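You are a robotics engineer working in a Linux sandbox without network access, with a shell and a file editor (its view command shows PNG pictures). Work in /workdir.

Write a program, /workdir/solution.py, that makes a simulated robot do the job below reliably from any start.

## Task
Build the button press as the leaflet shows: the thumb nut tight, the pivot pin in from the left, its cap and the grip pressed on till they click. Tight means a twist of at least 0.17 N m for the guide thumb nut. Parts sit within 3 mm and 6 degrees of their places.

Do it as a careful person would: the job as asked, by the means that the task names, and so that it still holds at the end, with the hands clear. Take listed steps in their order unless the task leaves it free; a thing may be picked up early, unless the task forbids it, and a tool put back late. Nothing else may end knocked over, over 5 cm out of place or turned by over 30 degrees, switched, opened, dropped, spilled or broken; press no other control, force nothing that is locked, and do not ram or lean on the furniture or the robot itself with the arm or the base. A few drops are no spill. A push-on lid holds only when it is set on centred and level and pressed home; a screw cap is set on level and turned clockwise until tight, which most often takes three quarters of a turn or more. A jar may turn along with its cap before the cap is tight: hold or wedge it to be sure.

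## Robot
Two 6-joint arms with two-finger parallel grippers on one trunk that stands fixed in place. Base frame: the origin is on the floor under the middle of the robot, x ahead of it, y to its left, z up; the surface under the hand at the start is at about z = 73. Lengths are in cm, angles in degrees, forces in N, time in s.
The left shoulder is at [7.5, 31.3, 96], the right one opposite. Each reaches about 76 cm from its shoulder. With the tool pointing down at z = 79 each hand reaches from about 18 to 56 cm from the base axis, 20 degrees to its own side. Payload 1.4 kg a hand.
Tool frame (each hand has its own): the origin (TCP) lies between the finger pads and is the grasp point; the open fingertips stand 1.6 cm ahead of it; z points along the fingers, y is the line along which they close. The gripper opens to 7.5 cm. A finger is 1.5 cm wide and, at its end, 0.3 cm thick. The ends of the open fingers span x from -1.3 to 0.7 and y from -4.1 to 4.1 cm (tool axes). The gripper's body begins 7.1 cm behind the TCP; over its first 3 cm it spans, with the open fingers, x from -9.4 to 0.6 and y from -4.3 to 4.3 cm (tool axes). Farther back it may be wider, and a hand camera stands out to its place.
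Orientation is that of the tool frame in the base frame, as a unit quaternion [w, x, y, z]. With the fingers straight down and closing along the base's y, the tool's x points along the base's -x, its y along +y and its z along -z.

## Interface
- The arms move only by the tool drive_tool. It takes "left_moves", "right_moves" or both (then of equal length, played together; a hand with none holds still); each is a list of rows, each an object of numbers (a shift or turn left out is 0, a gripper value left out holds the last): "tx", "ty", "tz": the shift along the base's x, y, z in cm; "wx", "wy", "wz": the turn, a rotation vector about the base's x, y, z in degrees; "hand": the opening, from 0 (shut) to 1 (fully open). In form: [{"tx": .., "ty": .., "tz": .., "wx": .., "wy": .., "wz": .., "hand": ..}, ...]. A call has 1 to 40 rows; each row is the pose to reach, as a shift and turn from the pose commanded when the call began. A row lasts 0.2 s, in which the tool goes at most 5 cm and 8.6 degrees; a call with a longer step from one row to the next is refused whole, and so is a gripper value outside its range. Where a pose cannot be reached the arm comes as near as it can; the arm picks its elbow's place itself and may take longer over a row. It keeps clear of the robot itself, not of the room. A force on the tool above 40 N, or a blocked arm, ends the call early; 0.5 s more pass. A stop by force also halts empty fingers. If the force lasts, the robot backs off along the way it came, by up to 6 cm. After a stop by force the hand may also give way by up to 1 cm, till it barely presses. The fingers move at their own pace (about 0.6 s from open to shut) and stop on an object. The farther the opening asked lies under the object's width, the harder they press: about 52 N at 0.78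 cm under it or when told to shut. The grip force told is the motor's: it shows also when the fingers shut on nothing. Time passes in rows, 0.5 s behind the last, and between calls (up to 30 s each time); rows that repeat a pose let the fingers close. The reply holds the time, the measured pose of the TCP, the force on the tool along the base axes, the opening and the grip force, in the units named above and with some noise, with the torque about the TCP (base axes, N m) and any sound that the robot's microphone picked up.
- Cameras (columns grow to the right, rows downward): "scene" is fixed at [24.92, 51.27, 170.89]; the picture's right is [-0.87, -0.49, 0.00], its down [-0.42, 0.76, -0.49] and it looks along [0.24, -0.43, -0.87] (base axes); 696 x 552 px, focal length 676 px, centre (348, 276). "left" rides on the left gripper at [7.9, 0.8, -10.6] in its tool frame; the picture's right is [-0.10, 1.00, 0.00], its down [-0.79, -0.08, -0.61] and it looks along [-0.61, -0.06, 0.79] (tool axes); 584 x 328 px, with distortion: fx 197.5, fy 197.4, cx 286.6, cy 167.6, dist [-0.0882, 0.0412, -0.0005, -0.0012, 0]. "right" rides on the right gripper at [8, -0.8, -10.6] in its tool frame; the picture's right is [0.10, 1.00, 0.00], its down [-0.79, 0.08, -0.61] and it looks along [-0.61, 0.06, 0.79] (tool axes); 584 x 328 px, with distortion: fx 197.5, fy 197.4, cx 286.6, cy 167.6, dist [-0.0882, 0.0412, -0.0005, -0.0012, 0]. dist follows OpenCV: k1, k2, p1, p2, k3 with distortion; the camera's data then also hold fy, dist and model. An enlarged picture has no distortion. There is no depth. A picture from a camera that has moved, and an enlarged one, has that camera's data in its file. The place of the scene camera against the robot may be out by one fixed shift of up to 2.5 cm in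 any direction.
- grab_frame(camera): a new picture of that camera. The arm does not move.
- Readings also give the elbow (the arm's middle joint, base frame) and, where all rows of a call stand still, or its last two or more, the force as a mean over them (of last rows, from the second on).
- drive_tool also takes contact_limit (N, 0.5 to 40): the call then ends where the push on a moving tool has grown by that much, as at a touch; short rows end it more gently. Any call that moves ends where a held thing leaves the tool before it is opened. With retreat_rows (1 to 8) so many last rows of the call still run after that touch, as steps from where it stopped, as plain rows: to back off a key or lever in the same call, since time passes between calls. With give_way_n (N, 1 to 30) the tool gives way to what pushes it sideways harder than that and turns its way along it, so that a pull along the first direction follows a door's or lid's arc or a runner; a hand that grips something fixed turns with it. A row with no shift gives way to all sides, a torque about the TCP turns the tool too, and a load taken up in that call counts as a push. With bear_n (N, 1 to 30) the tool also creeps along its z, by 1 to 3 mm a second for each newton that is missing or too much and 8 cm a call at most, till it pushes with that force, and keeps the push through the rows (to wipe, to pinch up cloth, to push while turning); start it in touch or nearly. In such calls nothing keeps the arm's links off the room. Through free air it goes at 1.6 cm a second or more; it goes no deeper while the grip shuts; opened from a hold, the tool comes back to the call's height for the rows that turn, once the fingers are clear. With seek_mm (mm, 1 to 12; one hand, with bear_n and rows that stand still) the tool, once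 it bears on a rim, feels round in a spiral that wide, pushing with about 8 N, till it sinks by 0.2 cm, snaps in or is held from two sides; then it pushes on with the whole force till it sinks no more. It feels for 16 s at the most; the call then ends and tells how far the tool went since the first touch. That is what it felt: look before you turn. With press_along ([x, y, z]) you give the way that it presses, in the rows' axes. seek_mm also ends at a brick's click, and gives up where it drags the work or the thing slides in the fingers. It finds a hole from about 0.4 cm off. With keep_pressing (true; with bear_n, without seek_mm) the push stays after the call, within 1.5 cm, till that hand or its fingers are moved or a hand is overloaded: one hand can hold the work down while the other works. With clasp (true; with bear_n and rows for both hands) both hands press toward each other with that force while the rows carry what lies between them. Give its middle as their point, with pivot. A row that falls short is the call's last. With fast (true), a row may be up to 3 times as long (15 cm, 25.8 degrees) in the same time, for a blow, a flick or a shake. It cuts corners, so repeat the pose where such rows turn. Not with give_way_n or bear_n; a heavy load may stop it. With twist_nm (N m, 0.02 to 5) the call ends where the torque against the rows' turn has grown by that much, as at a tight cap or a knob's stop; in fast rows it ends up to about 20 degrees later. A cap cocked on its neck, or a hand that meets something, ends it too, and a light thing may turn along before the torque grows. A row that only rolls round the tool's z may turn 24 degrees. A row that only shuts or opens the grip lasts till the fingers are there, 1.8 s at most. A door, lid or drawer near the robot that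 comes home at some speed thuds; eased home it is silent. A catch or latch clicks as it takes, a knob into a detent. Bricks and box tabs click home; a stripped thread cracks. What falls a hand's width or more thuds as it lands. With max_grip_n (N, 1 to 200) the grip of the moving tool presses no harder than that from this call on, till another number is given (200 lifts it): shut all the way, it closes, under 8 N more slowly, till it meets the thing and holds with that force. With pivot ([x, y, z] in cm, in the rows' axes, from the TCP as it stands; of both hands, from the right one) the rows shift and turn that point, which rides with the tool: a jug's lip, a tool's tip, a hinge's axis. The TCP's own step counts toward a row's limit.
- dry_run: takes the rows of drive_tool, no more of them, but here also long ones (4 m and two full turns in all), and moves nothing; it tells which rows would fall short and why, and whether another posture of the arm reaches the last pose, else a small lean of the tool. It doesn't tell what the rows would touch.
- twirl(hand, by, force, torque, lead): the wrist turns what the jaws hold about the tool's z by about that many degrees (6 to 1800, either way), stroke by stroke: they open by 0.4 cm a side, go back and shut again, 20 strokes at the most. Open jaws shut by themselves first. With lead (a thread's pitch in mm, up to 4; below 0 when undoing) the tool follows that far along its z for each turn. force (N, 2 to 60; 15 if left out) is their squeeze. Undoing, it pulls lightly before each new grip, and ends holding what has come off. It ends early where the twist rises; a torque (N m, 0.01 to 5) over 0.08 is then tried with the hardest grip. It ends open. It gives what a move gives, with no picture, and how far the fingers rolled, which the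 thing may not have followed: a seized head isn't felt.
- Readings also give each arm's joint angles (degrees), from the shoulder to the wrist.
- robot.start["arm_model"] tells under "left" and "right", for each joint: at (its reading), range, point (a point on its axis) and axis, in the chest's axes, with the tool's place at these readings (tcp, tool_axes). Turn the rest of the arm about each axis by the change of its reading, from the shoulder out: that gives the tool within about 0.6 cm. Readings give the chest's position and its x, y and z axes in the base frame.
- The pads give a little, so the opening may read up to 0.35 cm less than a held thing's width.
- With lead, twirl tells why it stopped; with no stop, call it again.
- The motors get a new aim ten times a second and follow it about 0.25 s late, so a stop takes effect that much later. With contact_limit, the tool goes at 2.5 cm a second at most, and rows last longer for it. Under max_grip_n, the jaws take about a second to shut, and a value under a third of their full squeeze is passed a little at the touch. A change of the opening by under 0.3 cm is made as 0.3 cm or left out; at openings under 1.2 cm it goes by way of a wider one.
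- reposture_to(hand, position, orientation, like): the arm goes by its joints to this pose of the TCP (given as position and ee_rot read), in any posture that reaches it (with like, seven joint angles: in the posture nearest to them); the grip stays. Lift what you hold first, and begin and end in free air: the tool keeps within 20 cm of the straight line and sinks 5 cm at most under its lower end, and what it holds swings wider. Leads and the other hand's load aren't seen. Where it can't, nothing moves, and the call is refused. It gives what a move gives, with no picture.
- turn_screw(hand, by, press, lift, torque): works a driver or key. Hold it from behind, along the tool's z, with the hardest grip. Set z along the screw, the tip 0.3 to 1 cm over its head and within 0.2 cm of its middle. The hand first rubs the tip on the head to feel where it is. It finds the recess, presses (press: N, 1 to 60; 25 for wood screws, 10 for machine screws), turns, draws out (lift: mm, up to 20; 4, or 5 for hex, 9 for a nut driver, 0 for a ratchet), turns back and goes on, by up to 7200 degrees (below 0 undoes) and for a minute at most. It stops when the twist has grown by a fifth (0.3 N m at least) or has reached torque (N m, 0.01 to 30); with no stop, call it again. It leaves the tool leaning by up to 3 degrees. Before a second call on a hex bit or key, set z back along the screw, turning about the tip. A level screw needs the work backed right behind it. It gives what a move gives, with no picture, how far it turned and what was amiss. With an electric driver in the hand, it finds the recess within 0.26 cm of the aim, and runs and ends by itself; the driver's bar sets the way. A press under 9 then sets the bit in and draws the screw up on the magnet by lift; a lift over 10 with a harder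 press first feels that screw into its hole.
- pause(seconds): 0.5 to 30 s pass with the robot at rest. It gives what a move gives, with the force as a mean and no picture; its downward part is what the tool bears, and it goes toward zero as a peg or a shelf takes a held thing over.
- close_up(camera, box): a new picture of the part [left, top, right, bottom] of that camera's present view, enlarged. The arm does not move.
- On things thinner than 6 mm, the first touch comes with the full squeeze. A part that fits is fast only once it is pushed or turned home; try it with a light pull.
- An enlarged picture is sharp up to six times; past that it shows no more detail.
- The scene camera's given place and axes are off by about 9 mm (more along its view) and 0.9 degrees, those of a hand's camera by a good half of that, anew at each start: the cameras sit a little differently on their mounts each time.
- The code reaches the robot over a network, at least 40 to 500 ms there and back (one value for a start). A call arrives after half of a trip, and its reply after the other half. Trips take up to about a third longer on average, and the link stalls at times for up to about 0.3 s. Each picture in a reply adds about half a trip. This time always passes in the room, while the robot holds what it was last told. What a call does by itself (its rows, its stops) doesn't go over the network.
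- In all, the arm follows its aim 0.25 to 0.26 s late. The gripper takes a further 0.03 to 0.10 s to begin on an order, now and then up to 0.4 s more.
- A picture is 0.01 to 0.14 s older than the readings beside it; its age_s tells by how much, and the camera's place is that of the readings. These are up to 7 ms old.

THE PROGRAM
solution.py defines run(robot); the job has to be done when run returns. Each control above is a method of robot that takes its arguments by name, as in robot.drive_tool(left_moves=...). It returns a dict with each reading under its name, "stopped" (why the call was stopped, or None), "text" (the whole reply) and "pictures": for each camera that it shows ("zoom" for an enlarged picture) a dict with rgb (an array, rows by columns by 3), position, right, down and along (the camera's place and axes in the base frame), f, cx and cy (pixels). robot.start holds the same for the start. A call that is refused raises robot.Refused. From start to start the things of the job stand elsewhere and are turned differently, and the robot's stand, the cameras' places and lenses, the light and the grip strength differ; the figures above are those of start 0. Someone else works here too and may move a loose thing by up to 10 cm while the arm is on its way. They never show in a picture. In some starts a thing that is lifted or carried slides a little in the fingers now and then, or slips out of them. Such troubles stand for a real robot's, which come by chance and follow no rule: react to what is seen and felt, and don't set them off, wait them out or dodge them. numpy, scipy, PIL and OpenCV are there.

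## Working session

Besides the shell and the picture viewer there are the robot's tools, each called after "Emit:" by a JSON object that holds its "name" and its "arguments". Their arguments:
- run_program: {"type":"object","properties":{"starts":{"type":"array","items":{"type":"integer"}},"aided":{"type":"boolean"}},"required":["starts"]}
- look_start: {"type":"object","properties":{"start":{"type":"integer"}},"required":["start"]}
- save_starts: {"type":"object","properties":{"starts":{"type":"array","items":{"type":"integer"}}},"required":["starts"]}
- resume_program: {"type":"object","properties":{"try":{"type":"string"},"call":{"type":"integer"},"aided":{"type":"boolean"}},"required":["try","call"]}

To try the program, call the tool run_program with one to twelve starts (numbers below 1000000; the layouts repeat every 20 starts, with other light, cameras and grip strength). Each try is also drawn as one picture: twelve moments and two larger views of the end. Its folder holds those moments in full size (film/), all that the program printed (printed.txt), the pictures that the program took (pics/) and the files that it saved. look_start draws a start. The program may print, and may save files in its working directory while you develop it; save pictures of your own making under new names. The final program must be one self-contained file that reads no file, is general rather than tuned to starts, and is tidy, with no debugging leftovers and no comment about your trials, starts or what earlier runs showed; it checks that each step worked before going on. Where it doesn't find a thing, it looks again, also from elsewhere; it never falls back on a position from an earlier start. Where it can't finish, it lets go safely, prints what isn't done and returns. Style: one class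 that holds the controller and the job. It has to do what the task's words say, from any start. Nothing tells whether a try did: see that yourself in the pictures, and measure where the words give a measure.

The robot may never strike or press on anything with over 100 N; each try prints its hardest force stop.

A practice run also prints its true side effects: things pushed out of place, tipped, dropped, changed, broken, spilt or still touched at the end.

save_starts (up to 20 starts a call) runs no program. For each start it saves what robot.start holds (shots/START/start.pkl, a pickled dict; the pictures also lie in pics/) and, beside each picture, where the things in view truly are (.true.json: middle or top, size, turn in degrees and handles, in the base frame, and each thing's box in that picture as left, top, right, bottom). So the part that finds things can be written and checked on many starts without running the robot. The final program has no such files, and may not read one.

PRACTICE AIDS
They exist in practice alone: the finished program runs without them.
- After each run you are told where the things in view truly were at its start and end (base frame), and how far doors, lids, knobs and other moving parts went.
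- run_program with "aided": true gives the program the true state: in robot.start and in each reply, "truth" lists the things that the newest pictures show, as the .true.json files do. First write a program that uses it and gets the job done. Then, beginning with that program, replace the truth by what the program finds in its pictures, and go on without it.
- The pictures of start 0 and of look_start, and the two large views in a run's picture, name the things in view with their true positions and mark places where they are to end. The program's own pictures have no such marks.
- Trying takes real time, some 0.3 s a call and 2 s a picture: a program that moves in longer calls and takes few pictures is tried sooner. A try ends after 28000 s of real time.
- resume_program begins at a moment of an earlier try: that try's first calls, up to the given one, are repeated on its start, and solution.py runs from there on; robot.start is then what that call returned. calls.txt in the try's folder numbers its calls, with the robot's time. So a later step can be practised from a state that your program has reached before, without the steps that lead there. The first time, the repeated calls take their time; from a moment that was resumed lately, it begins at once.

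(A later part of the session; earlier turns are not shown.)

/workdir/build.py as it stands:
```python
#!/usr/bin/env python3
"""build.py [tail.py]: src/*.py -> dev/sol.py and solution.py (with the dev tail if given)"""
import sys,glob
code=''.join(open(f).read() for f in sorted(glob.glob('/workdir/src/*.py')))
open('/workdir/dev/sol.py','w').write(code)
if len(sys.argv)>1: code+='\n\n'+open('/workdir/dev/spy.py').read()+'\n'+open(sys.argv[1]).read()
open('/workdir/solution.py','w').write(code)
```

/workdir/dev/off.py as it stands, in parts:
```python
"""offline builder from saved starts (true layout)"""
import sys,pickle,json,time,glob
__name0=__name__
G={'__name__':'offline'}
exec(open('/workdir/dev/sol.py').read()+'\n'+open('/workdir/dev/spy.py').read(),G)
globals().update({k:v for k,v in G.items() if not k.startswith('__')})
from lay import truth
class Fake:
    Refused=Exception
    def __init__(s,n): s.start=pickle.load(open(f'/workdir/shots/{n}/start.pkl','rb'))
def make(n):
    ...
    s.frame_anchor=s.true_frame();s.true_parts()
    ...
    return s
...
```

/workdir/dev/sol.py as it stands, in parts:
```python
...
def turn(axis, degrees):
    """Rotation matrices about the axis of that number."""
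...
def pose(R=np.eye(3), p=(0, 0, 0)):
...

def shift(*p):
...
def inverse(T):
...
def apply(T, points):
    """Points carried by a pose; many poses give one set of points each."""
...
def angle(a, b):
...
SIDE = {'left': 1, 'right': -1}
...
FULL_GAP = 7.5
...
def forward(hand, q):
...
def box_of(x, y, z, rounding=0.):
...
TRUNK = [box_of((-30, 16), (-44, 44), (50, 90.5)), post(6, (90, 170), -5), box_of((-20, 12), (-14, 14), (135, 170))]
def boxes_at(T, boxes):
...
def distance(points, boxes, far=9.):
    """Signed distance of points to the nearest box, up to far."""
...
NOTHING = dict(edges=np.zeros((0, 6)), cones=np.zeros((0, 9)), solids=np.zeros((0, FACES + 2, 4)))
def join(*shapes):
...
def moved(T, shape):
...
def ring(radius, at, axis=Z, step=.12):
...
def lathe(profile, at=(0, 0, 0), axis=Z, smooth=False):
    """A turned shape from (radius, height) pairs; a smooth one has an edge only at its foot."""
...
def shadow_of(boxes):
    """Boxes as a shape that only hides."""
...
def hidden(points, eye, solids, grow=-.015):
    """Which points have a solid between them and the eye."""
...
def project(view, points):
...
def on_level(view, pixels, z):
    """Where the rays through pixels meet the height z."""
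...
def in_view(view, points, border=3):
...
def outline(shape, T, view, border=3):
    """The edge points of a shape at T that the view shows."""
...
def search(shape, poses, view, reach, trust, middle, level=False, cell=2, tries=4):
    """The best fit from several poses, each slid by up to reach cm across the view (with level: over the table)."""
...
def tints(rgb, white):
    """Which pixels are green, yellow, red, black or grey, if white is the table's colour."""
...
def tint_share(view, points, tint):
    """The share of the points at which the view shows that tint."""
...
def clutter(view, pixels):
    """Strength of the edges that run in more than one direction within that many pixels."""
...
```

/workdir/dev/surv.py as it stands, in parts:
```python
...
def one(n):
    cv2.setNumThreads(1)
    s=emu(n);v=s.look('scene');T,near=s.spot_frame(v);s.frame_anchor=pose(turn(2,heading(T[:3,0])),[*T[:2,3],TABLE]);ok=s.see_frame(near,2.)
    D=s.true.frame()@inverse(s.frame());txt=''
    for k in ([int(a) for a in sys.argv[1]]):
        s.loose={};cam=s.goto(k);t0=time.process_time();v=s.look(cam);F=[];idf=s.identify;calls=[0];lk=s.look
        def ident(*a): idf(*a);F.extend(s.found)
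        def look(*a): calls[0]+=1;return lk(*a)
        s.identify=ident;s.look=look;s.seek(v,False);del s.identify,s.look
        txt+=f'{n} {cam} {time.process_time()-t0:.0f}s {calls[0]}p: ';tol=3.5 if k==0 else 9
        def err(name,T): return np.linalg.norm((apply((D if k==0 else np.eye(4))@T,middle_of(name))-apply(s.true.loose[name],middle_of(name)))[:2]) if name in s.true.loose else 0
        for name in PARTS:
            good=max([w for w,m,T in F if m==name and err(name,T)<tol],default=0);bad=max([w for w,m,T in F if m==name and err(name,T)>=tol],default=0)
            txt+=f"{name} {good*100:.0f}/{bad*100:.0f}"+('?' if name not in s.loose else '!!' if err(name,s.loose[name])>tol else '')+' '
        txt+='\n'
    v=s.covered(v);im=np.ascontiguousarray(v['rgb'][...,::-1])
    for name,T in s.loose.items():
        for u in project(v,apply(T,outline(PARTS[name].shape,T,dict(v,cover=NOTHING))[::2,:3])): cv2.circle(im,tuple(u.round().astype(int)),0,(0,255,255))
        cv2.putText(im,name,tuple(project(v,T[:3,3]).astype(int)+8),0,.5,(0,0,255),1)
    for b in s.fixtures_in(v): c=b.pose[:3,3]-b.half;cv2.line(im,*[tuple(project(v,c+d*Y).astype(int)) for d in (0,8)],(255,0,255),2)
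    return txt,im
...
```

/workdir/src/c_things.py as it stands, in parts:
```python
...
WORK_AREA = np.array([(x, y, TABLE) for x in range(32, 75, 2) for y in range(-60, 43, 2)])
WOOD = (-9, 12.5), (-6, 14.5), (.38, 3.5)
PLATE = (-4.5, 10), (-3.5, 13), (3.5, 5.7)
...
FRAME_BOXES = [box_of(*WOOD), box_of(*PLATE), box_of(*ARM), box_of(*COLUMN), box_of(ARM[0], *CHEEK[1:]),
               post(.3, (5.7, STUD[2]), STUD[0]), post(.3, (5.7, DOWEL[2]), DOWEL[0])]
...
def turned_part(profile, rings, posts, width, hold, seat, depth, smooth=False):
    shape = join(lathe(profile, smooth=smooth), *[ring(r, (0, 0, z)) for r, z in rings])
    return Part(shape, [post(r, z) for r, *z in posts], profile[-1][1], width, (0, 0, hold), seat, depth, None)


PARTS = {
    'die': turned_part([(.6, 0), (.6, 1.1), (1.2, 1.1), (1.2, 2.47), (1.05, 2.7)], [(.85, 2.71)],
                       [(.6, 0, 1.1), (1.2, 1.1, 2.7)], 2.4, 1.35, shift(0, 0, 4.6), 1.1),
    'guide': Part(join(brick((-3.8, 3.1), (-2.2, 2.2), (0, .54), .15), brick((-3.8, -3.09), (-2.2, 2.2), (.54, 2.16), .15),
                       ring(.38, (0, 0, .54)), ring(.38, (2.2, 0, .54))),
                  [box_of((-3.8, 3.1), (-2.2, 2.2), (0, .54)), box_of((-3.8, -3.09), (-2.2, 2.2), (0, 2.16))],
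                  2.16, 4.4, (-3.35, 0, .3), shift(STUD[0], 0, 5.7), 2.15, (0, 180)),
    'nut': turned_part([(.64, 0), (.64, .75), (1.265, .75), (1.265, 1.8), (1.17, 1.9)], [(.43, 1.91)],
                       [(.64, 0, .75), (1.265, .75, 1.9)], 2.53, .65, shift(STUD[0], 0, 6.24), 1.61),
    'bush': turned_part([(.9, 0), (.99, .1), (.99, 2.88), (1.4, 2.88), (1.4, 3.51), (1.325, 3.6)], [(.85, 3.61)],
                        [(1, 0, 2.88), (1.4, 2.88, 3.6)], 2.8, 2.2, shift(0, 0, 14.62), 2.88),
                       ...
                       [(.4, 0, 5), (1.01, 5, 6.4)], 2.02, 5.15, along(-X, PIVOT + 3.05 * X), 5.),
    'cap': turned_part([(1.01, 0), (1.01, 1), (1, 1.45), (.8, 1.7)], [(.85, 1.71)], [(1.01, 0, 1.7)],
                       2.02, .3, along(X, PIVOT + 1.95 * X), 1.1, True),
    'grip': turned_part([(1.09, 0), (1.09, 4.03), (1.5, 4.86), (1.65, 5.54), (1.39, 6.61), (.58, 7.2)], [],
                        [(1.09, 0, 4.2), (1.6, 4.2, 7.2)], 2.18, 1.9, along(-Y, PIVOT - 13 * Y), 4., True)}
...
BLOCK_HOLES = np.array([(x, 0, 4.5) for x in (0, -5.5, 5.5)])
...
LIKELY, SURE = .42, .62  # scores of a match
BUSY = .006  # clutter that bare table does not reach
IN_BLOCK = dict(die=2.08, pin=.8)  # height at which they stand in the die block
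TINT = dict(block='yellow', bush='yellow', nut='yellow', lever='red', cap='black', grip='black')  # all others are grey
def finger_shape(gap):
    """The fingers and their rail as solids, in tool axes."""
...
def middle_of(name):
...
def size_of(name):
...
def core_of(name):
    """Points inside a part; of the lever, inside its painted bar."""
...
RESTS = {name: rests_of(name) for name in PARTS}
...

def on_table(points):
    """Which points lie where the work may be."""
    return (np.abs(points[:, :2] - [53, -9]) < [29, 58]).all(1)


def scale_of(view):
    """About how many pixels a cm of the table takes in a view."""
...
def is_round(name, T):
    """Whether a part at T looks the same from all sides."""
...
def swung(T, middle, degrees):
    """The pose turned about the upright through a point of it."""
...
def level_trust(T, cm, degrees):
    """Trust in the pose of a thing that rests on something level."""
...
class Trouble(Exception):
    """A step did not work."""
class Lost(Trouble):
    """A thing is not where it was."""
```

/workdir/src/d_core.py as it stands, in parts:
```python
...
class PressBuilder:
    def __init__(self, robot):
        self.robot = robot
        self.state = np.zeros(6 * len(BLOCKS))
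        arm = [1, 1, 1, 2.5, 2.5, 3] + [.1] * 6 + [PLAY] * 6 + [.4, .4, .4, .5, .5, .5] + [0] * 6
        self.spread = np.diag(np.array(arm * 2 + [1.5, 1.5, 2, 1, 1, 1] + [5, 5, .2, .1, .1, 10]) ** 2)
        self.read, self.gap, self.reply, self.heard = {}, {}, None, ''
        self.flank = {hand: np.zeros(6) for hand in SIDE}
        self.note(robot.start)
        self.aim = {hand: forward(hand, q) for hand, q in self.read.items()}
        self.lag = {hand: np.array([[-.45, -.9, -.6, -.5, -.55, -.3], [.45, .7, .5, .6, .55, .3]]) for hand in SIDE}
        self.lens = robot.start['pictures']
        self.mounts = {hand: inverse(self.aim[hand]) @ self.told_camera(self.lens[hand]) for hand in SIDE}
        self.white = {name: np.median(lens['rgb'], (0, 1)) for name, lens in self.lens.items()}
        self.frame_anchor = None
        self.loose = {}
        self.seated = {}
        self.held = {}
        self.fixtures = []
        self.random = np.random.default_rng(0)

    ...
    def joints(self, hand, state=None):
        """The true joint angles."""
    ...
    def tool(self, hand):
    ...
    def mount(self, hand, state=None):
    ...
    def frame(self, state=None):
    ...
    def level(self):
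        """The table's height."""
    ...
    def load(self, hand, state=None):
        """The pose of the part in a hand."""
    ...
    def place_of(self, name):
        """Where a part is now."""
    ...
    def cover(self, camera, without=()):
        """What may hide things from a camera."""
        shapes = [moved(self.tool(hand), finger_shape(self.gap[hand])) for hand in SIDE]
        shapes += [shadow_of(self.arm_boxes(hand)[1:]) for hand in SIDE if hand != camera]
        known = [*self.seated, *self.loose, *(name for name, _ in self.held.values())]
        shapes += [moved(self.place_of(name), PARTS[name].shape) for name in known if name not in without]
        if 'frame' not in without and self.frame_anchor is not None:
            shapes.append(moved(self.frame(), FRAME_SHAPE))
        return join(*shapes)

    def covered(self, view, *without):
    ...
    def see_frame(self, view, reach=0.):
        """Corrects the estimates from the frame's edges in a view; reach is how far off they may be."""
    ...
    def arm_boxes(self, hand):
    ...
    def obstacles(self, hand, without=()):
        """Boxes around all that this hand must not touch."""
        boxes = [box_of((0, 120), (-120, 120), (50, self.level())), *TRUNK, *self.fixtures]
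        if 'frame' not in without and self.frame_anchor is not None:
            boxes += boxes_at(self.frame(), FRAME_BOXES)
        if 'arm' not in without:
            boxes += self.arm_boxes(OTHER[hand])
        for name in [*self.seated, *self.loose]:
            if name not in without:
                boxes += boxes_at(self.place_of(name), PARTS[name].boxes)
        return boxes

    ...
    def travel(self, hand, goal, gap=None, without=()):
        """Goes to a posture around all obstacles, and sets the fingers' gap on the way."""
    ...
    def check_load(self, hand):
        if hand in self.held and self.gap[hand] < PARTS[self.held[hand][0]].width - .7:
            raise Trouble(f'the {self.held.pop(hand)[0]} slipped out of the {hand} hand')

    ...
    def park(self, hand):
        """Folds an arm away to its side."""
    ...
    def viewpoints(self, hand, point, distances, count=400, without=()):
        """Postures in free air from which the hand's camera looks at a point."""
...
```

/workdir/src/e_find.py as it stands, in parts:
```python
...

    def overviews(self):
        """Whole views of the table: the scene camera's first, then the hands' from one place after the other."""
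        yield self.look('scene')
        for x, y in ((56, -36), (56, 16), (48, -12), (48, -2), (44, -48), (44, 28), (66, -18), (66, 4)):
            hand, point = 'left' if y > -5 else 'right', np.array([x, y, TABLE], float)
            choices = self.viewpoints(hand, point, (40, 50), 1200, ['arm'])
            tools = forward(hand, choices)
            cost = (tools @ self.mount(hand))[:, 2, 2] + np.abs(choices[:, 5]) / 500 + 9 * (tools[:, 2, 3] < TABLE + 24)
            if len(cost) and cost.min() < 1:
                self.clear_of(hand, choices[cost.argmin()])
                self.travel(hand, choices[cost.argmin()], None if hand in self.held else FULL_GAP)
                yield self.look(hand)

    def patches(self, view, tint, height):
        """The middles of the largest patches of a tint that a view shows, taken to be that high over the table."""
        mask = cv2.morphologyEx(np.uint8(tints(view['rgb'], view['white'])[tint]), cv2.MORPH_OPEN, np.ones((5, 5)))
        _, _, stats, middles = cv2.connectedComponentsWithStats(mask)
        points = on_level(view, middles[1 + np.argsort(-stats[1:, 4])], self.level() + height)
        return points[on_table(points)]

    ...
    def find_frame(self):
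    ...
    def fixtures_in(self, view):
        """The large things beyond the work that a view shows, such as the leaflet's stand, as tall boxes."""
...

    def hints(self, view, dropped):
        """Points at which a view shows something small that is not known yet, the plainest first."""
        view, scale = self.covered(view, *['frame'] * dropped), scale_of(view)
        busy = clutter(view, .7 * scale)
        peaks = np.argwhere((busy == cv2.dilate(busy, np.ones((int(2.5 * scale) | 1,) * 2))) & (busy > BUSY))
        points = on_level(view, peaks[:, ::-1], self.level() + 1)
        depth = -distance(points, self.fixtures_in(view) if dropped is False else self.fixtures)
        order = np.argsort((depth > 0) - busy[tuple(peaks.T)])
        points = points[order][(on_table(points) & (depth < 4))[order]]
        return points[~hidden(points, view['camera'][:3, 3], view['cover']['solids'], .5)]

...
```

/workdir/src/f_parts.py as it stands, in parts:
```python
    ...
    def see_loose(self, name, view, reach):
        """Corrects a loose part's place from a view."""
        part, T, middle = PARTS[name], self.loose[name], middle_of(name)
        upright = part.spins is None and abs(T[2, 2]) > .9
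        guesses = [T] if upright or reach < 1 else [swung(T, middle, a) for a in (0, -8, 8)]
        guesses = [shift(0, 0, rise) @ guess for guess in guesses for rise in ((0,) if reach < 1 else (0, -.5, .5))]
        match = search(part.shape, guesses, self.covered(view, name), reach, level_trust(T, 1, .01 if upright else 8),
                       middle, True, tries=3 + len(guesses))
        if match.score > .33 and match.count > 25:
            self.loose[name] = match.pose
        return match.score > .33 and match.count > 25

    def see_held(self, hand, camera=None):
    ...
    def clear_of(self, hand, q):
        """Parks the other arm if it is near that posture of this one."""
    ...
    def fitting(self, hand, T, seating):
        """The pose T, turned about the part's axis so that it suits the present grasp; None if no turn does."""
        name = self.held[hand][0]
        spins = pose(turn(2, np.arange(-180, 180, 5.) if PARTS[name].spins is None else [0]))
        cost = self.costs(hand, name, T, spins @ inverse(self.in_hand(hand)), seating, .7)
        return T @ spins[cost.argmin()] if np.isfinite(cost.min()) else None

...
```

View /tmp/a.png

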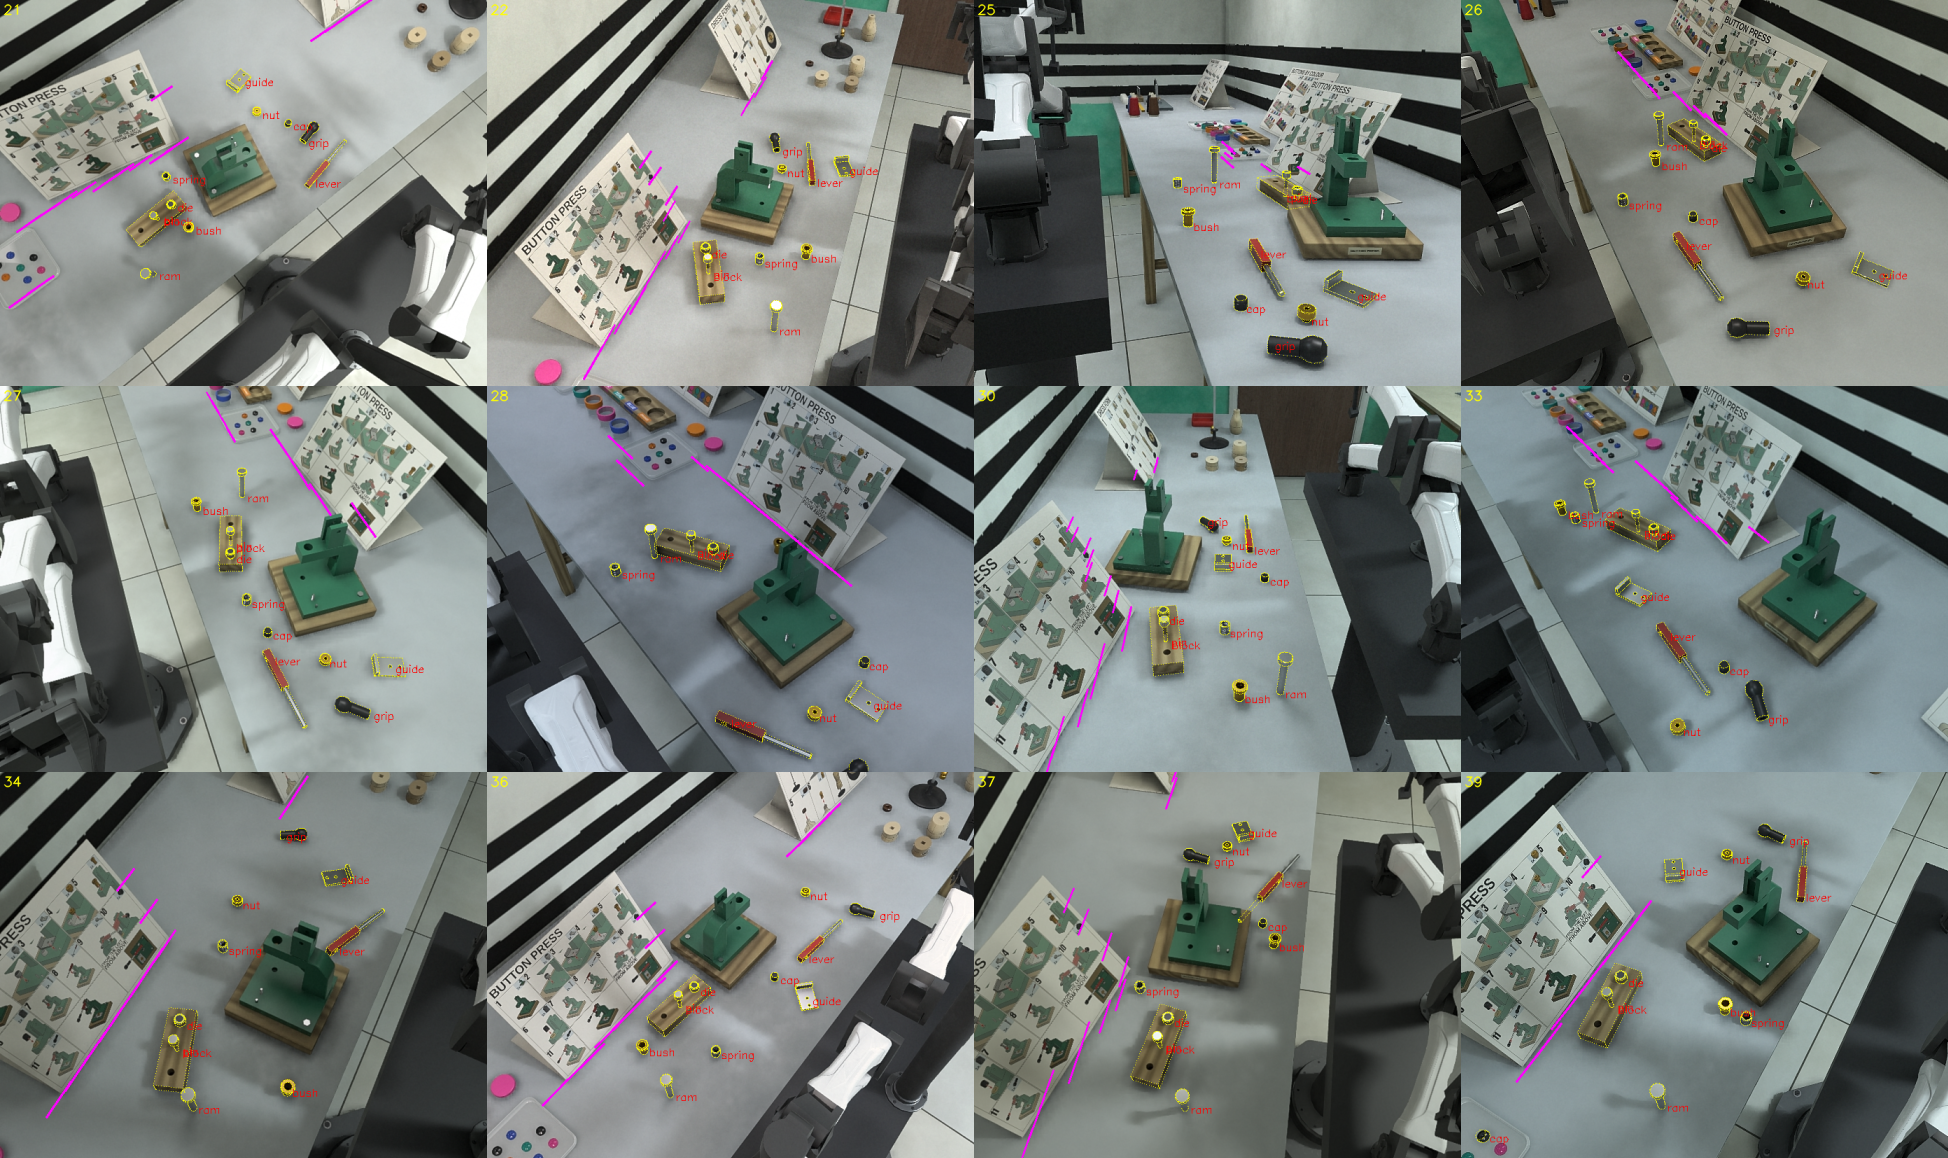

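```bash
cd /workdir; python - <<'EOF'
import re
p='src/e_find.py';s=open(p).read()
a=s.index('    def hints(self')
s=s[:a]+'''    def hints(self, view, near):
        """Points at which a view shows something small that is not known yet: the plainest first, or the nearest to a point."""
        view, scale = self.covered(view, *([] if near is None else ['frame'])), scale_of(view)
        busy = clutter(view, .7 * scale)
        peaks = np.argwhere((busy == cv2.dilate(busy, np.ones((int(2.5 * scale) | 1,) * 2))) & (busy > BUSY))
        points = on_level(view, peaks[:, ::-1], self.level() + 1)
        depth = -distance(points, self.fixtures_in(view))
        rank = -busy[tuple(peaks.T)] if near is None else np.linalg.norm(points - near, axis=1) / 100
        order = np.argsort((depth > 0) + rank)
        points = points[order][(on_table(points, 0 if near is None else 6) & (depth < 4))[order]]
        return points[~hidden(points, view['camera'][:3, 3], view['cover']['solids'], .5)]

    def ground(self, view, point):
        """The height of what a thing rests on where a view shows the point."""
        for x, y, (_, top) in (PLATE, WOOD):
            local = apply(inverse(self.frame()), on_level(view, project(view, point), self.level() + top + 1))
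            if x[0] < local[0] < x[1] and y[0] < local[1] < y[1]:
                return self.level() + top
        return self.level()

    def match_at(self, name, view, point, rests):
        """The worth and the pose of the best match of a part that rests in one of these ways where a view shows the point."""
        part, middle, fits = PARTS[name], middle_of(name), [(0., rests[0])]
        for rest in rests:
            centre = on_level(view, project(view, point), apply(rest, middle)[2])
            yaws = [0] if is_round(name, rest) else np.arange(0, 180 if name == 'block' else 360, 12 - size_of(name) // 3)
            poses = shift(centre * [1, 1, 0]) @ pose(turn(2, yaws)) @ rest
            trust = level_trust(rest, 1, .01 if len(yaws) == 1 else 8)
            match = search(part.shape, poses, view, .5 * size_of(name) + 1, trust, middle, True, 3, 3 if len(yaws) == 1 else 6)
            fits.append((self.worth(name, match, view), match.pose))
            if len(yaws) > 1 and match.score > .3:
                for half in (0, 180):
                    poses = [swung(match.pose, core_of(name).mean(0), half + a) for a in (0, -4, 4)]
                    again = search(part.shape, poses, view, 1.5, trust, middle, True)
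                    fits.append((self.worth(name, again, view), again.pose))
        return max(fits, key=lambda found: found[0])

    def worth(self, name, match, view):
        """A match's score, less if its colour is wrong, little of it shows or it sticks in the frame."""
        tint = tint_share(view, apply(match.pose, core_of(name)), TINT.get(name, 'grey'))
        inside = distance(apply(match.pose, [box.pose[:3, 3] for box in PARTS[name].boxes] + [(0, -15, 1)] * (name == 'lever')),
                          boxes_at(self.frame(), FRAME_BOXES)).min() < 0
        return match.score * min(1, tint / .6, match.count / 50, 1 - .5 * inside)

    def identify(self, camera, points, rests, on_frame=False):
        """Looks closely at points and takes note of the things there; rests tells how each that is sought may rest."""
        eye, found = self.camera(camera)[:3, 3], []
        for point in points:
            sure = {name: T for name, (worth, T) in self.sort_out(found).items() if worth > SURE}
            if len(sure) == len(rests):
                break
            if any(hidden(point[None], eye, moved(T, PARTS[name].shape)['solids'], .6)[0] for name, T in sure.items()):
                continue
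            near = self.covered(self.look(camera, point, 12 if {'lever', 'block'} & set(rests) - set(sure) else 8))
            column, row = project(near, point).astype(int)
            reach = int(3.5 * near['f'] / np.linalg.norm(point - eye))
            shown = tints(near['rgb'][max(row - reach, 0):row + reach, max(column - reach, 0):column + reach], near['white'])
            ground = shift(0, 0, self.ground(near, point) if on_frame else self.level())
            found += [(*self.match_at(name, near, point, ground @ rests[name]), name) for name in rests
                      if shown[TINT.get(name, 'grey')].sum() > .02 * reach ** 2]
        self.loose.update({name: T for name, (_, T) in self.sort_out(found).items()})

    def sort_out(self, found):
        """Of matches (worth, pose, name), the best likely one of each thing such that no two overlap."""
        chosen, taken = {}, [box for name, T in self.loose.items() if name != 'block' for box in boxes_at(T, PARTS[name].boxes)]
        for worth, T, name in sorted(found, key=lambda entry: -entry[0] * size_of(entry[2]) ** .15):
            if worth > LIKELY and name not in chosen and distance(apply(T, core_of(name)), taken).min() > .1:
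                chosen[name] = worth, T
                taken += boxes_at(T, PARTS[name].boxes)
        return chosen

    def missing(self):
        known = [*self.loose, *self.seated, *(name for name, _ in self.held.values())]
        return [name for name in PARTS if name not in known]

    def seek(self, view, near=None):
        """Takes note of the missing things that a view shows: as they are laid out, or lying in any way near a point."""
        camera, eye = view['name'], view['camera'][:3, 3]
        if 'block' in self.missing():
            points = self.patches(view, 'yellow', 2)
            points = points[~hidden(points, eye, self.cover(camera)['solids'], .5)]
            self.identify(camera, points[:5], dict(block=RESTS['block'][:1]))
        standing = {name: [shift(0, 0, rise)] for name, rise in IN_BLOCK.items() if name in self.missing()}
        if standing and 'block' in self.loose:
            holes = apply(self.loose['block'], BLOCK_HOLES)
            self.identify(camera, holes[in_view(view, holes)], standing)
        rests = {name: RESTS[name][:1 if near is None else None] for name in self.missing()
                 if name != 'block' and (near is not None or name not in IN_BLOCK)}
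        if rests:
            self.identify(camera, self.hints(view, near)[:20 + 3 * len(rests)], rests, near is not None)

    def shows(self, view, name):
        """Whether a loose thing's place is open to a view."""
        points = apply(self.loose[name], core_of(name))
        points = points[points[:, 2] >= np.median(points[:, 2])]
        solids = self.cover(view['name'], [name, 'block', *IN_BLOCK])['solids']
        return (in_view(view, points, 10) & ~hidden(points, view['camera'][:3, 3], solids, .8)).mean() > .8

    def glance(self, view):
        """Checks the loose things that a view shows, and forgets those that are gone."""
        for name in [name for name in self.loose if self.shows(view, name)]:
            middle = apply(self.loose[name], middle_of(name))
            if not self.see_loose(name, self.look(view['name'], middle, 3 + .6 * size_of(name)), 1.5):
                self.forget(name)

    def forget(self, name):
        """Takes note that a thing is not where it was."""
        self.last_seen = apply(self.place_of(name), middle_of(name))
        self.held = {hand: load for hand, load in self.held.items() if load[0] != name}
        for places in (self.loose, self.seated):
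            places.pop(name, None)

    def check_frame(self):
        """Makes sure of the frame's place, and finds it anew if it has been moved."""
        if not self.see_frame(self.look('scene', apply(self.frame(), (1, 4, 10)), 18), 1.):
            self.find_frame()

    def survey(self):
        """Makes sure of the places of the frame and of all loose things."""
        for hand in SIDE:
            self.park(hand)
        self.check_frame()
        self.glance(self.look('scene'))
        for near in [self.last_seen] if self.last_seen is not None else [None, WORK_AREA.mean(0)]:
            sought = self.missing()
            for view in self.overviews() if sought else ():
                self.seek(view, near)
                for name in [name for name in sought if name in self.loose and near is not None and name != 'block']:
                    self.inspect_loose(name)
                sought = self.missing()
                if not sought:
                    break
        if self.missing():
            raise Trouble(f'the {self.missing()[0]} is nowhere to be seen')

    def view_from_near(self, point, marks, without=()):
        """Puts a hand where its camera sees a point, and most marks, obliquely from near; returns the hand."""
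        solids, choices = self.cover('scene', [*without, 'arms'])['solids'], []
        for hand in SIDE:
            for q in self.viewpoints(hand, point, (17, 32), 700, ['arm'])[:50]:
                eye = (forward(hand, q) @ self.mount(hand))[:3, 3]
                cost = 4 * hidden(marks, eye, solids, .4).mean() + abs(angle(eye - point, Z) - 50) / 50 + np.linalg.norm(eye - point) / 20
                choices.append((cost + np.abs(q - self.joints(hand)).max() / 200 + self.random.random() / 5, hand, q))
        if not choices:
            raise Trouble('there is no room to look from near')
        _, hand, q = min(choices, key=lambda choice: choice[0])
        self.clear_of(hand, q)
        self.travel(hand, q, FULL_GAP)
        return hand

    def inspect_loose(self, name):
        """Makes sure from near which way up a part lies."""
        marks = apply(self.loose[name], core_of(name))
        point = apply(self.loose[name], middle_of(name))
        hand = self.view_from_near(point, marks, [name])
        view = self.covered(self.look(hand, point, 3 + .6 * size_of(name)), name)
        rests = shift(0, 0, self.ground(view, point)) @ RESTS[name]
        if name in IN_BLOCK and distance(point, boxes_at(self.loose['block'], PARTS['block'].boxes)) < 2:
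            rests = [*rests, self.loose[name] - pose(0 * np.eye(3), self.loose[name][:3, 3] * [1, 1, 0]) + pose(0 * np.eye(3))]
        worth, self.loose[name] = self.match_at(name, view, point, rests)
        if worth < LIKELY:
            del self.loose[name]
'''
open(p,'w').write(s)
p='src/c_things.py';s=open(p).read()
s=s.replace('''def on_table(points):
    """Which points lie where the work may be."""
    return (np.abs(points[:, :2] - [53, -9]) < [29, 58]).all(1)''','''def on_table(points, margin=0):
    """Which points lie where the work may be."""
    return (np.abs(points[:, :2] - [53, -12]) < np.add([29, 54], margin)).all(1)''')
open(p,'w').write(s)
p='src/d_core.py';s=open(p).read()
s=s.replace("        self.frame_anchor = None\n","        self.frame_anchor = self.last_seen = None\n")
s=s.replace("""        shapes = [moved(self.tool(hand), finger_shape(self.gap[hand])) for hand in SIDE]
        shapes += [shadow_of(self.arm_boxes(hand)[1:]) for hand in SIDE if hand != camera]
""","""        hands = [] if 'arms' in without else SIDE
        shapes = [moved(self.tool(hand), finger_shape(self.gap[hand])) for hand in hands]
        shapes += [shadow_of(self.arm_boxes(hand)[1:]) for hand in hands if hand != camera]
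""")
s=s.replace("""        boxes = [box_of((0, 120), (-120, 120), (50, self.level())), *TRUNK, *self.fixtures]
""","""        unknown = TALLEST if self.missing() else 0
        boxes = [box_of((0, 120), (-120, 120), (50, self.level() + unknown)), *TRUNK, *self.fixtures]
""")
s=s.replace("""            raise Trouble(f'the {self.held.pop(hand)[0]} slipped out of the {hand} hand')""","""            name = self.held[hand][0]
            self.forget(name)
            raise Lost(f'the {name} slipped out of the {hand} hand')""")
open(p,'w').write(s)
p='src/c_things.py';s=open(p).read()
s=s.replace("BUSY = .006","TALLEST = 10.  # of the loose things\nBUSY = .006")
open(p,'w').write(s)
p='src/f_parts.py';s=open(p).read()
s=s.replace("""        match = search(part.shape, guesses, self.covered(view, name), reach, level_trust(T, 1, .01 if upright else 8),
                       middle, True, tries=3 + len(guesses))
        if match.score > .33 and match.count > 25:
            self.loose[name] = match.pose
        return match.score > .33 and match.count > 25
""","""        view = self.covered(view, name)
        match = search(part.shape, guesses, view, reach, level_trust(T, 1, .01 if upright else 8), middle, True, tries=3 + len(guesses))
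        there = self.worth(name, match, view) > .33
        if there:
            self.loose[name] = match.pose
        return there
""")
s=s.replace("        upright = part.spins is None and abs(T[2, 2]) > .9\n","        upright = is_round(name, T)\n")
open(p,'w').write(s)
p='dev/surv.py';s=open(p).read()
s=s.replace("idf=s.identify;","idf=s.sort_out;").replace("def ident(*a): idf(*a);F.extend(s.found)","def ident(f): F.extend((w,m,T) for w,T,m in f);return idf(f)").replace("s.identify=ident;s.look=look;s.seek(v,False);del s.identify,s.look","s.sort_out=ident;s.look=look;s.seek(v);del s.sort_out,s.look")
open(p,'w').write(s)
EOF
python build.py; export OMP_NUM_THREADS=1 OPENBLAS_NUM_THREADS=1; time python dev/surv.py 012 22 25 28 34 37 39 21 27
```

```text
22 scene 39s 36p: die 71/27 guide 63/58 nut 74/33 bush 75/24 spring 59/25 ram 72/22 lever 69/7 pin 65/40 cap 0/43? grip 69/23 block 80/0 
22 left 34s 48p: die 35/0? guide 42/60!! nut 1/39? bush 54/16 spring 55/39 ram 57/28 lever 46/2 pin 29/0? cap 0/46? grip 49/47 block 72/0 
22 right 23s 37p: die 0/34? guide 78/48 nut 61/36 bush 65/23 spring 49/27 ram 52/23 lever 66/0 pin 45/0 cap 44/37 grip 46/20 block 71/0 
25 scene 25s 25p: die 56/26 guide 64/46 nut 77/31 bush 78/18 spring 52/33 ram 0/25? lever 74/0 pin 62/0 cap 60/55 grip 77/33 block 71/27 
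25 left 21s 24p: die 58/0 guide 65/52 nut 78/43 bush 77/26 spring 76/39 ram 81/32 lever 88/0 pin 56/0 cap 70/55 grip 77/41 block 80/0 
25 right 25s 38p: die 0/0? guide 47/57!! nut 61/42 bush 60/32 spring 44/52!! ram 59/42 lever 64/0 pin 0/0? cap 27/46? grip 45/22 block 0/0? 
28 scene 34s 34p: die 75/25 guide 69/63 nut 76/15 bush 0/27? spring 70/37 ram 78/30 lever 83/0 pin 64/30 cap 78/45 grip 44/29 block 77/0 
28 left 35s 42p: die 58/21 guide 47/51!! nut 67/38 bush 53/27 spring 63/40 ram 0/31? lever 69/0 pin 46/0 cap 0/46? grip 66/37 block 71/0 
28 right 29s 42p: die 36/0? guide 46/45 nut 64/20 bush 0/30? spring 43/45? ram 26/46!! lever 67/0 pin 34/19? cap 46/47!! grip 46/24? block 48/0 
34 scene 56s 44p: die 71/22 guide 72/39 nut 78/37 bush 65/28 spring 75/28 ram 61/26 lever 73/0 pin 60/40 cap 0/49? grip 78/17 block 81/0 
34 left 20s 33p: die 0/0? guide 0/61!! nut 2/39? bush 48/15 spring 8/35? ram 33/44!! lever 0/0? pin 0/0? cap 42/32? grip 40/60!! block 31/0? 
34 right 35s 45p: die 16/0? guide 59/36 nut 0/40? bush 54/16 spring 49/37 ram 30/32? lever 72/0 pin 17/0? cap 73/53 grip 55/36 block 53/14 
37 scene 31s 29p: die 72/22 guide 65/38 nut 70/34 bush 77/22 spring 63/30 ram 70/27 lever 70/0 pin 57/39 cap 64/51 grip 71/24 block 81/0 
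37 left 24s 35p: die 33/0? guide 35/35? nut 34/37? bush 43/22 spring 0/27? ram 51/47 lever 43/0 pin 43/0 cap 41/27? grip 34/25? block 50/0 
37 right 16s 28p: die 37/24? guide 46/32 nut 66/39 bush 59/29 spring 0/38? ram 45/33 lever 71/0 pin 29/0? cap 64/42 grip 59/11 block 45/0 
39 scene 52s 42p: die 83/23 guide 74/45 nut 78/24 bush 73/25 spring 66/29 ram 72/26 lever 68/0 pin 60/43 cap 0/65? grip 67/25 block 82/0 
39 left 32s 37p: die 49/0 guide 0/66!! nut 0/40? bush 71/24 spring 65/31 ram 66/30 lever 57/0 pin 52/0 cap 0/45? grip 0/29? block 75/0 
39 right 29s 44p: die 0/0? guide 37/44!! nut 0/35? bush 54/16 spring 51/27 ram 46/48!! lever 44/47!! pin 0/0? cap 73/35 grip 54/46 block 21/12? 
21 scene 12s 14p: die 71/19 guide 72/58 nut 76/29 bush 68/27 spring 69/38 ram 66/29 lever 77/0 pin 49/47 cap 85/64 grip 63/57 block 84/0 
21 left 33s 45p: die 33/0? guide 0/58!! nut 0/40? bush 45/15 spring 32/34? ram 31/30? lever 68/0 pin 34/0? cap 54/45 grip 70/36 block 47/0 
21 right 36s 49p: die 0/31? guide 18/61!! nut 34/40? bush 43/33 spring 0/42? ram 20/42? lever 55/0 pin 26/26? cap 74/35 grip 67/49 block 49/0 
27 scene 18s 18p: die 78/32 guide 64/50 nut 72/34 bush 76/21 spring 79/38 ram 76/26 lever 76/0 pin 62/0 cap 82/49 grip 64/31 block 85/0 
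27 left 37s 45p: die 60/0 guide 0/52!! nut 49/39 bush 64/28 spring 59/47 ram 68/47 lever 59/1 pin 36/0? cap 56/56 grip 56/39 block 67/0 
27 right 32s 45p: die 48/0 guide 33/64!! nut 45/35 bush 50/23 spring 60/32 ram 19/27? lever 72/0 pin 39/0? cap 56/33 grip 39/36? block 66/0 

real	7m5.218s
user	12m35.927s
sys	0m1.247s
```

```bash
cd /workdir; python - <<'EOF'
p='src/e_find.py';s=open(p).read()
a=s.index('    def overviews(self');b=s.index('    def patches(self')
s=s[:a]+'''    def overviews(self, near=None):
        """Whole views of the table: the scene camera's first, then the hands' of what has been seen the least."""
        area = WORK_AREA + Z
        unseen = np.ones(len(area)) if near is None else np.exp(-np.linalg.norm(area - near, axis=1) / 12)
        view = self.look('scene')
        for _ in range(8):
            yield view
            solids = self.cover(view['name'], [*self.loose, *([] if view['name'] == 'scene' else ['arms'])])['solids']
            unseen = unseen * np.where(self.open_to(view, area, solids), .03, 1)
            solids, choices = self.cover('scene', [*self.loose, *self.seated, 'arms'])['solids'], []
            for point in self.random.choice(area, 14, p=unseen / unseen.sum()):
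                hand = 'left' if point[1] > self.random.normal() * 12 else 'right'
                for q in self.viewpoints(hand, point, (28, 42), 300, ['arm'])[:6]:
                    guess = dict(self.lens_of(hand), camera=forward(hand, q) @ self.mount(hand))
                    choices.append((unseen @ self.open_to(guess, area, solids), hand, q))
            if choices:
                _, hand, q = max(choices, key=lambda choice: choice[0])
                self.clear_of(hand, q)
                self.travel(hand, q, FULL_GAP)
                view = self.look(hand)

    def lens_of(self, name):
        lens = self.lens[name]
        return dict(name=name, f=lens['f'], centre=np.array([lens['cx'], lens['cy']]), size=np.array(lens['rgb'].shape[1::-1]))

    @staticmethod
    def open_to(view, points, solids):
        """Which points a view shows well."""
        eye = view['camera'][:3, 3]
        good = in_view(view, points, 25) & (np.linalg.norm(points - eye, axis=1) < view['f'] / 4.2)
        if view['name'] in SIDE:
            good &= project(view, points)[:, 1] < .62 * view['size'][1]
        good[good] = ~hidden(points[good], eye, solids, 1.5)
        return good

'''+s[b:]
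s=s.replace("""        points = points[order][(on_table(points, 0 if near is None else 6) & (depth < 4))[order]]
""","""        sharp = np.linalg.norm(points - view['camera'][:3, 3], axis=1) < view['f'] / 3.6
        points = points[order][(on_table(points, 0 if near is None else 6) & (depth < 4) & sharp)[order]]
""")
s=s.replace("""        return match.score * min(1, tint / .6, match.count / 50, 1 - .5 * inside)
""","""        shown = match.count / max(len(outline(PARTS[name].shape, match.pose, dict(view, cover=NOTHING), -999)), 1)
        return match.score * min(1, tint / .6, match.count / 50, .5 + shown / 1.5, 1 - .5 * inside)
""")
s=s.replace("""        self.loose.update({name: T for name, (_, T) in self.sort_out(found).items()})
""","""        for name, (worth, self.loose[name]) in self.sort_out(found).items():
            if name != 'block' and (on_frame or camera in SIDE or worth < .52):
                self.unsure.append(name)
""")
s=s.replace("""            if worth > LIKELY and name not in chosen and distance(apply(T, core_of(name)), taken).min() > .1:
""","""            refuted = any(other == name and np.linalg.norm(point - T[:3, 3]) < 1.5 for other, point in self.refuted)
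            if worth > LIKELY and name not in chosen and not refuted and distance(apply(T, core_of(name)), taken).min() > .1:
""")
a=s.index("        for near in [self.last_seen]");b=s.index("        if self.missing():\n            raise")
s=s[:a]+'''        self.refuted = []
        for near in [self.last_seen] if self.last_seen is not None else [None, WORK_AREA.mean(0)]:
            for view in self.overviews(near) if self.missing() else ():
                self.seek(view, near)
                while self.unsure:
                    self.inspect_loose(self.unsure.pop(), near is not None)
                if not self.missing():
                    break
'''+s[b:]
a=s.index("    def inspect_loose(")
s=s[:a]+'''    def inspect_loose(self, name, any_way):
        """Makes sure from near that a part is there, and which way up it lies."""
        T = self.loose[name]
        point = apply(T, middle_of(name))
        hand = self.view_from_near(point, apply(T, core_of(name))[-32:], [name, 'block'])
        view = self.covered(self.look(hand, point, 3.5 + .6 * size_of(name)), name)
        rests = list(shift(0, 0, self.ground(view, point)) @ RESTS[name]) if any_way else []
        worth, self.loose[name] = self.match_at(name, view, point, rests + [shift(point * [-1, -1, 0]) @ T])
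        if worth < LIKELY:
            self.refuted.append((name, T[:3, 3]))
            del self.loose[name]
'''
open(p,'w').write(s)
p='src/d_core.py';s=open(p).read()
s=s.replace("        self.fixtures = []\n","        self.fixtures, self.unsure, self.refuted = [], [], []\n")
open(p,'w').write(s)
p='src/c_things.py';s=open(p).read()
s=s.replace("""    shape = join(lathe(profile, smooth=smooth), *[ring(r, (0, 0, z)) for r, z in rings])""","""    shape = join(lathe(profile, smooth=smooth), *[ring(r, (0, 0, z)) for r, z in rings])""")
s=s.replace("[(.43, 1.91)]","[(.43, 1.91), (.33, -.01)]").replace("[(.85, 3.61)]","[(.85, 3.61), (.75, -.01)]").replace("[(.85, 1.71)], [(1.01, 0, 1.7)]","[(.85, 1.71), (.42, -.01)], [(1.01, 0, 1.7)]").replace("(1.39, 6.61), (.58, 7.2)], [],","(1.39, 6.61), (.58, 7.2)], [(.52, -.01)],")
open(p,'w').write(s)
EOF
python build.py; cat /tmp/map.py
```

```text
import sys;sys.path.insert(0,'/workdir/dev')
from off import *
s=make(8);s.loose={};s.frame_anchor=at(70,40,-90)
TAKE={}
for name in PARTS:
    best=np.inf
    for p in ((38,-30),(45,-30),(52,-30),(60,-30)):
        for a in (range(0,360,30) if name in('guide','lever','grip') else [0]):
            best=np.minimum(best,s.options('right',name,shift(*p,73+(1.2 if name=='pin' else 0))@resting(name,turn(2,a)))[0])
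    TAKE[name]=best;tl=np.repeat(TILTS,len(best)//len(TILTS))
    if len(sys.argv)<2: print(name,' '.join(f'{t:.0f}:{c:.1f}' for t,c in zip(tl,best) if 0.15<c<9),'| ok',tl[best<.15].min(),tl[best<.15].max())
def longest(ok):
    r=b=0
    for o in np.r_[ok,ok]: r=r+1 if o else 0;b=max(b,r)
    return b*10
def score(x,y,yaw):
    s.frame_anchor=at(x,y,yaw);s.seated={};out=[]
    for name in PARTS:
        k=np.flatnonzero(np.isfinite(TAKE[name]));T=s.frame()@PARTS[name].seat
        hands={'pin':['left'],'cap':['right']}.get(name,SIDE)
        out.append(min((s.options(h,name,T,True,k)[0]+TAKE[name][k]).min() for h in hands))
        if name=='nut': run=max(longest(row<1.5) for h in SIDE for row in s.costs(h,name,T,GRASPS[name][k[::2]],True))
        s.seated[name]=PARTS[name].seat
    return np.array(out),run
if len(sys.argv)>1:
  for yaw in map(int,sys.argv[1:]):
    print('yaw',yaw)
    for x in (52,49,46,43,40):
        row=[]
        for y in (10,4,-2,-8,-14,-20):
            c,run=score(x,y,yaw);i=c.argmax();row.append(f'{list(PARTS)[i][:4]:>4}{min(c[i],9.9):4.1f}/{min(c.sum(),9.9):3.1f}/{run:3d}')
        print(x,' '.join(row),flush=True)
```

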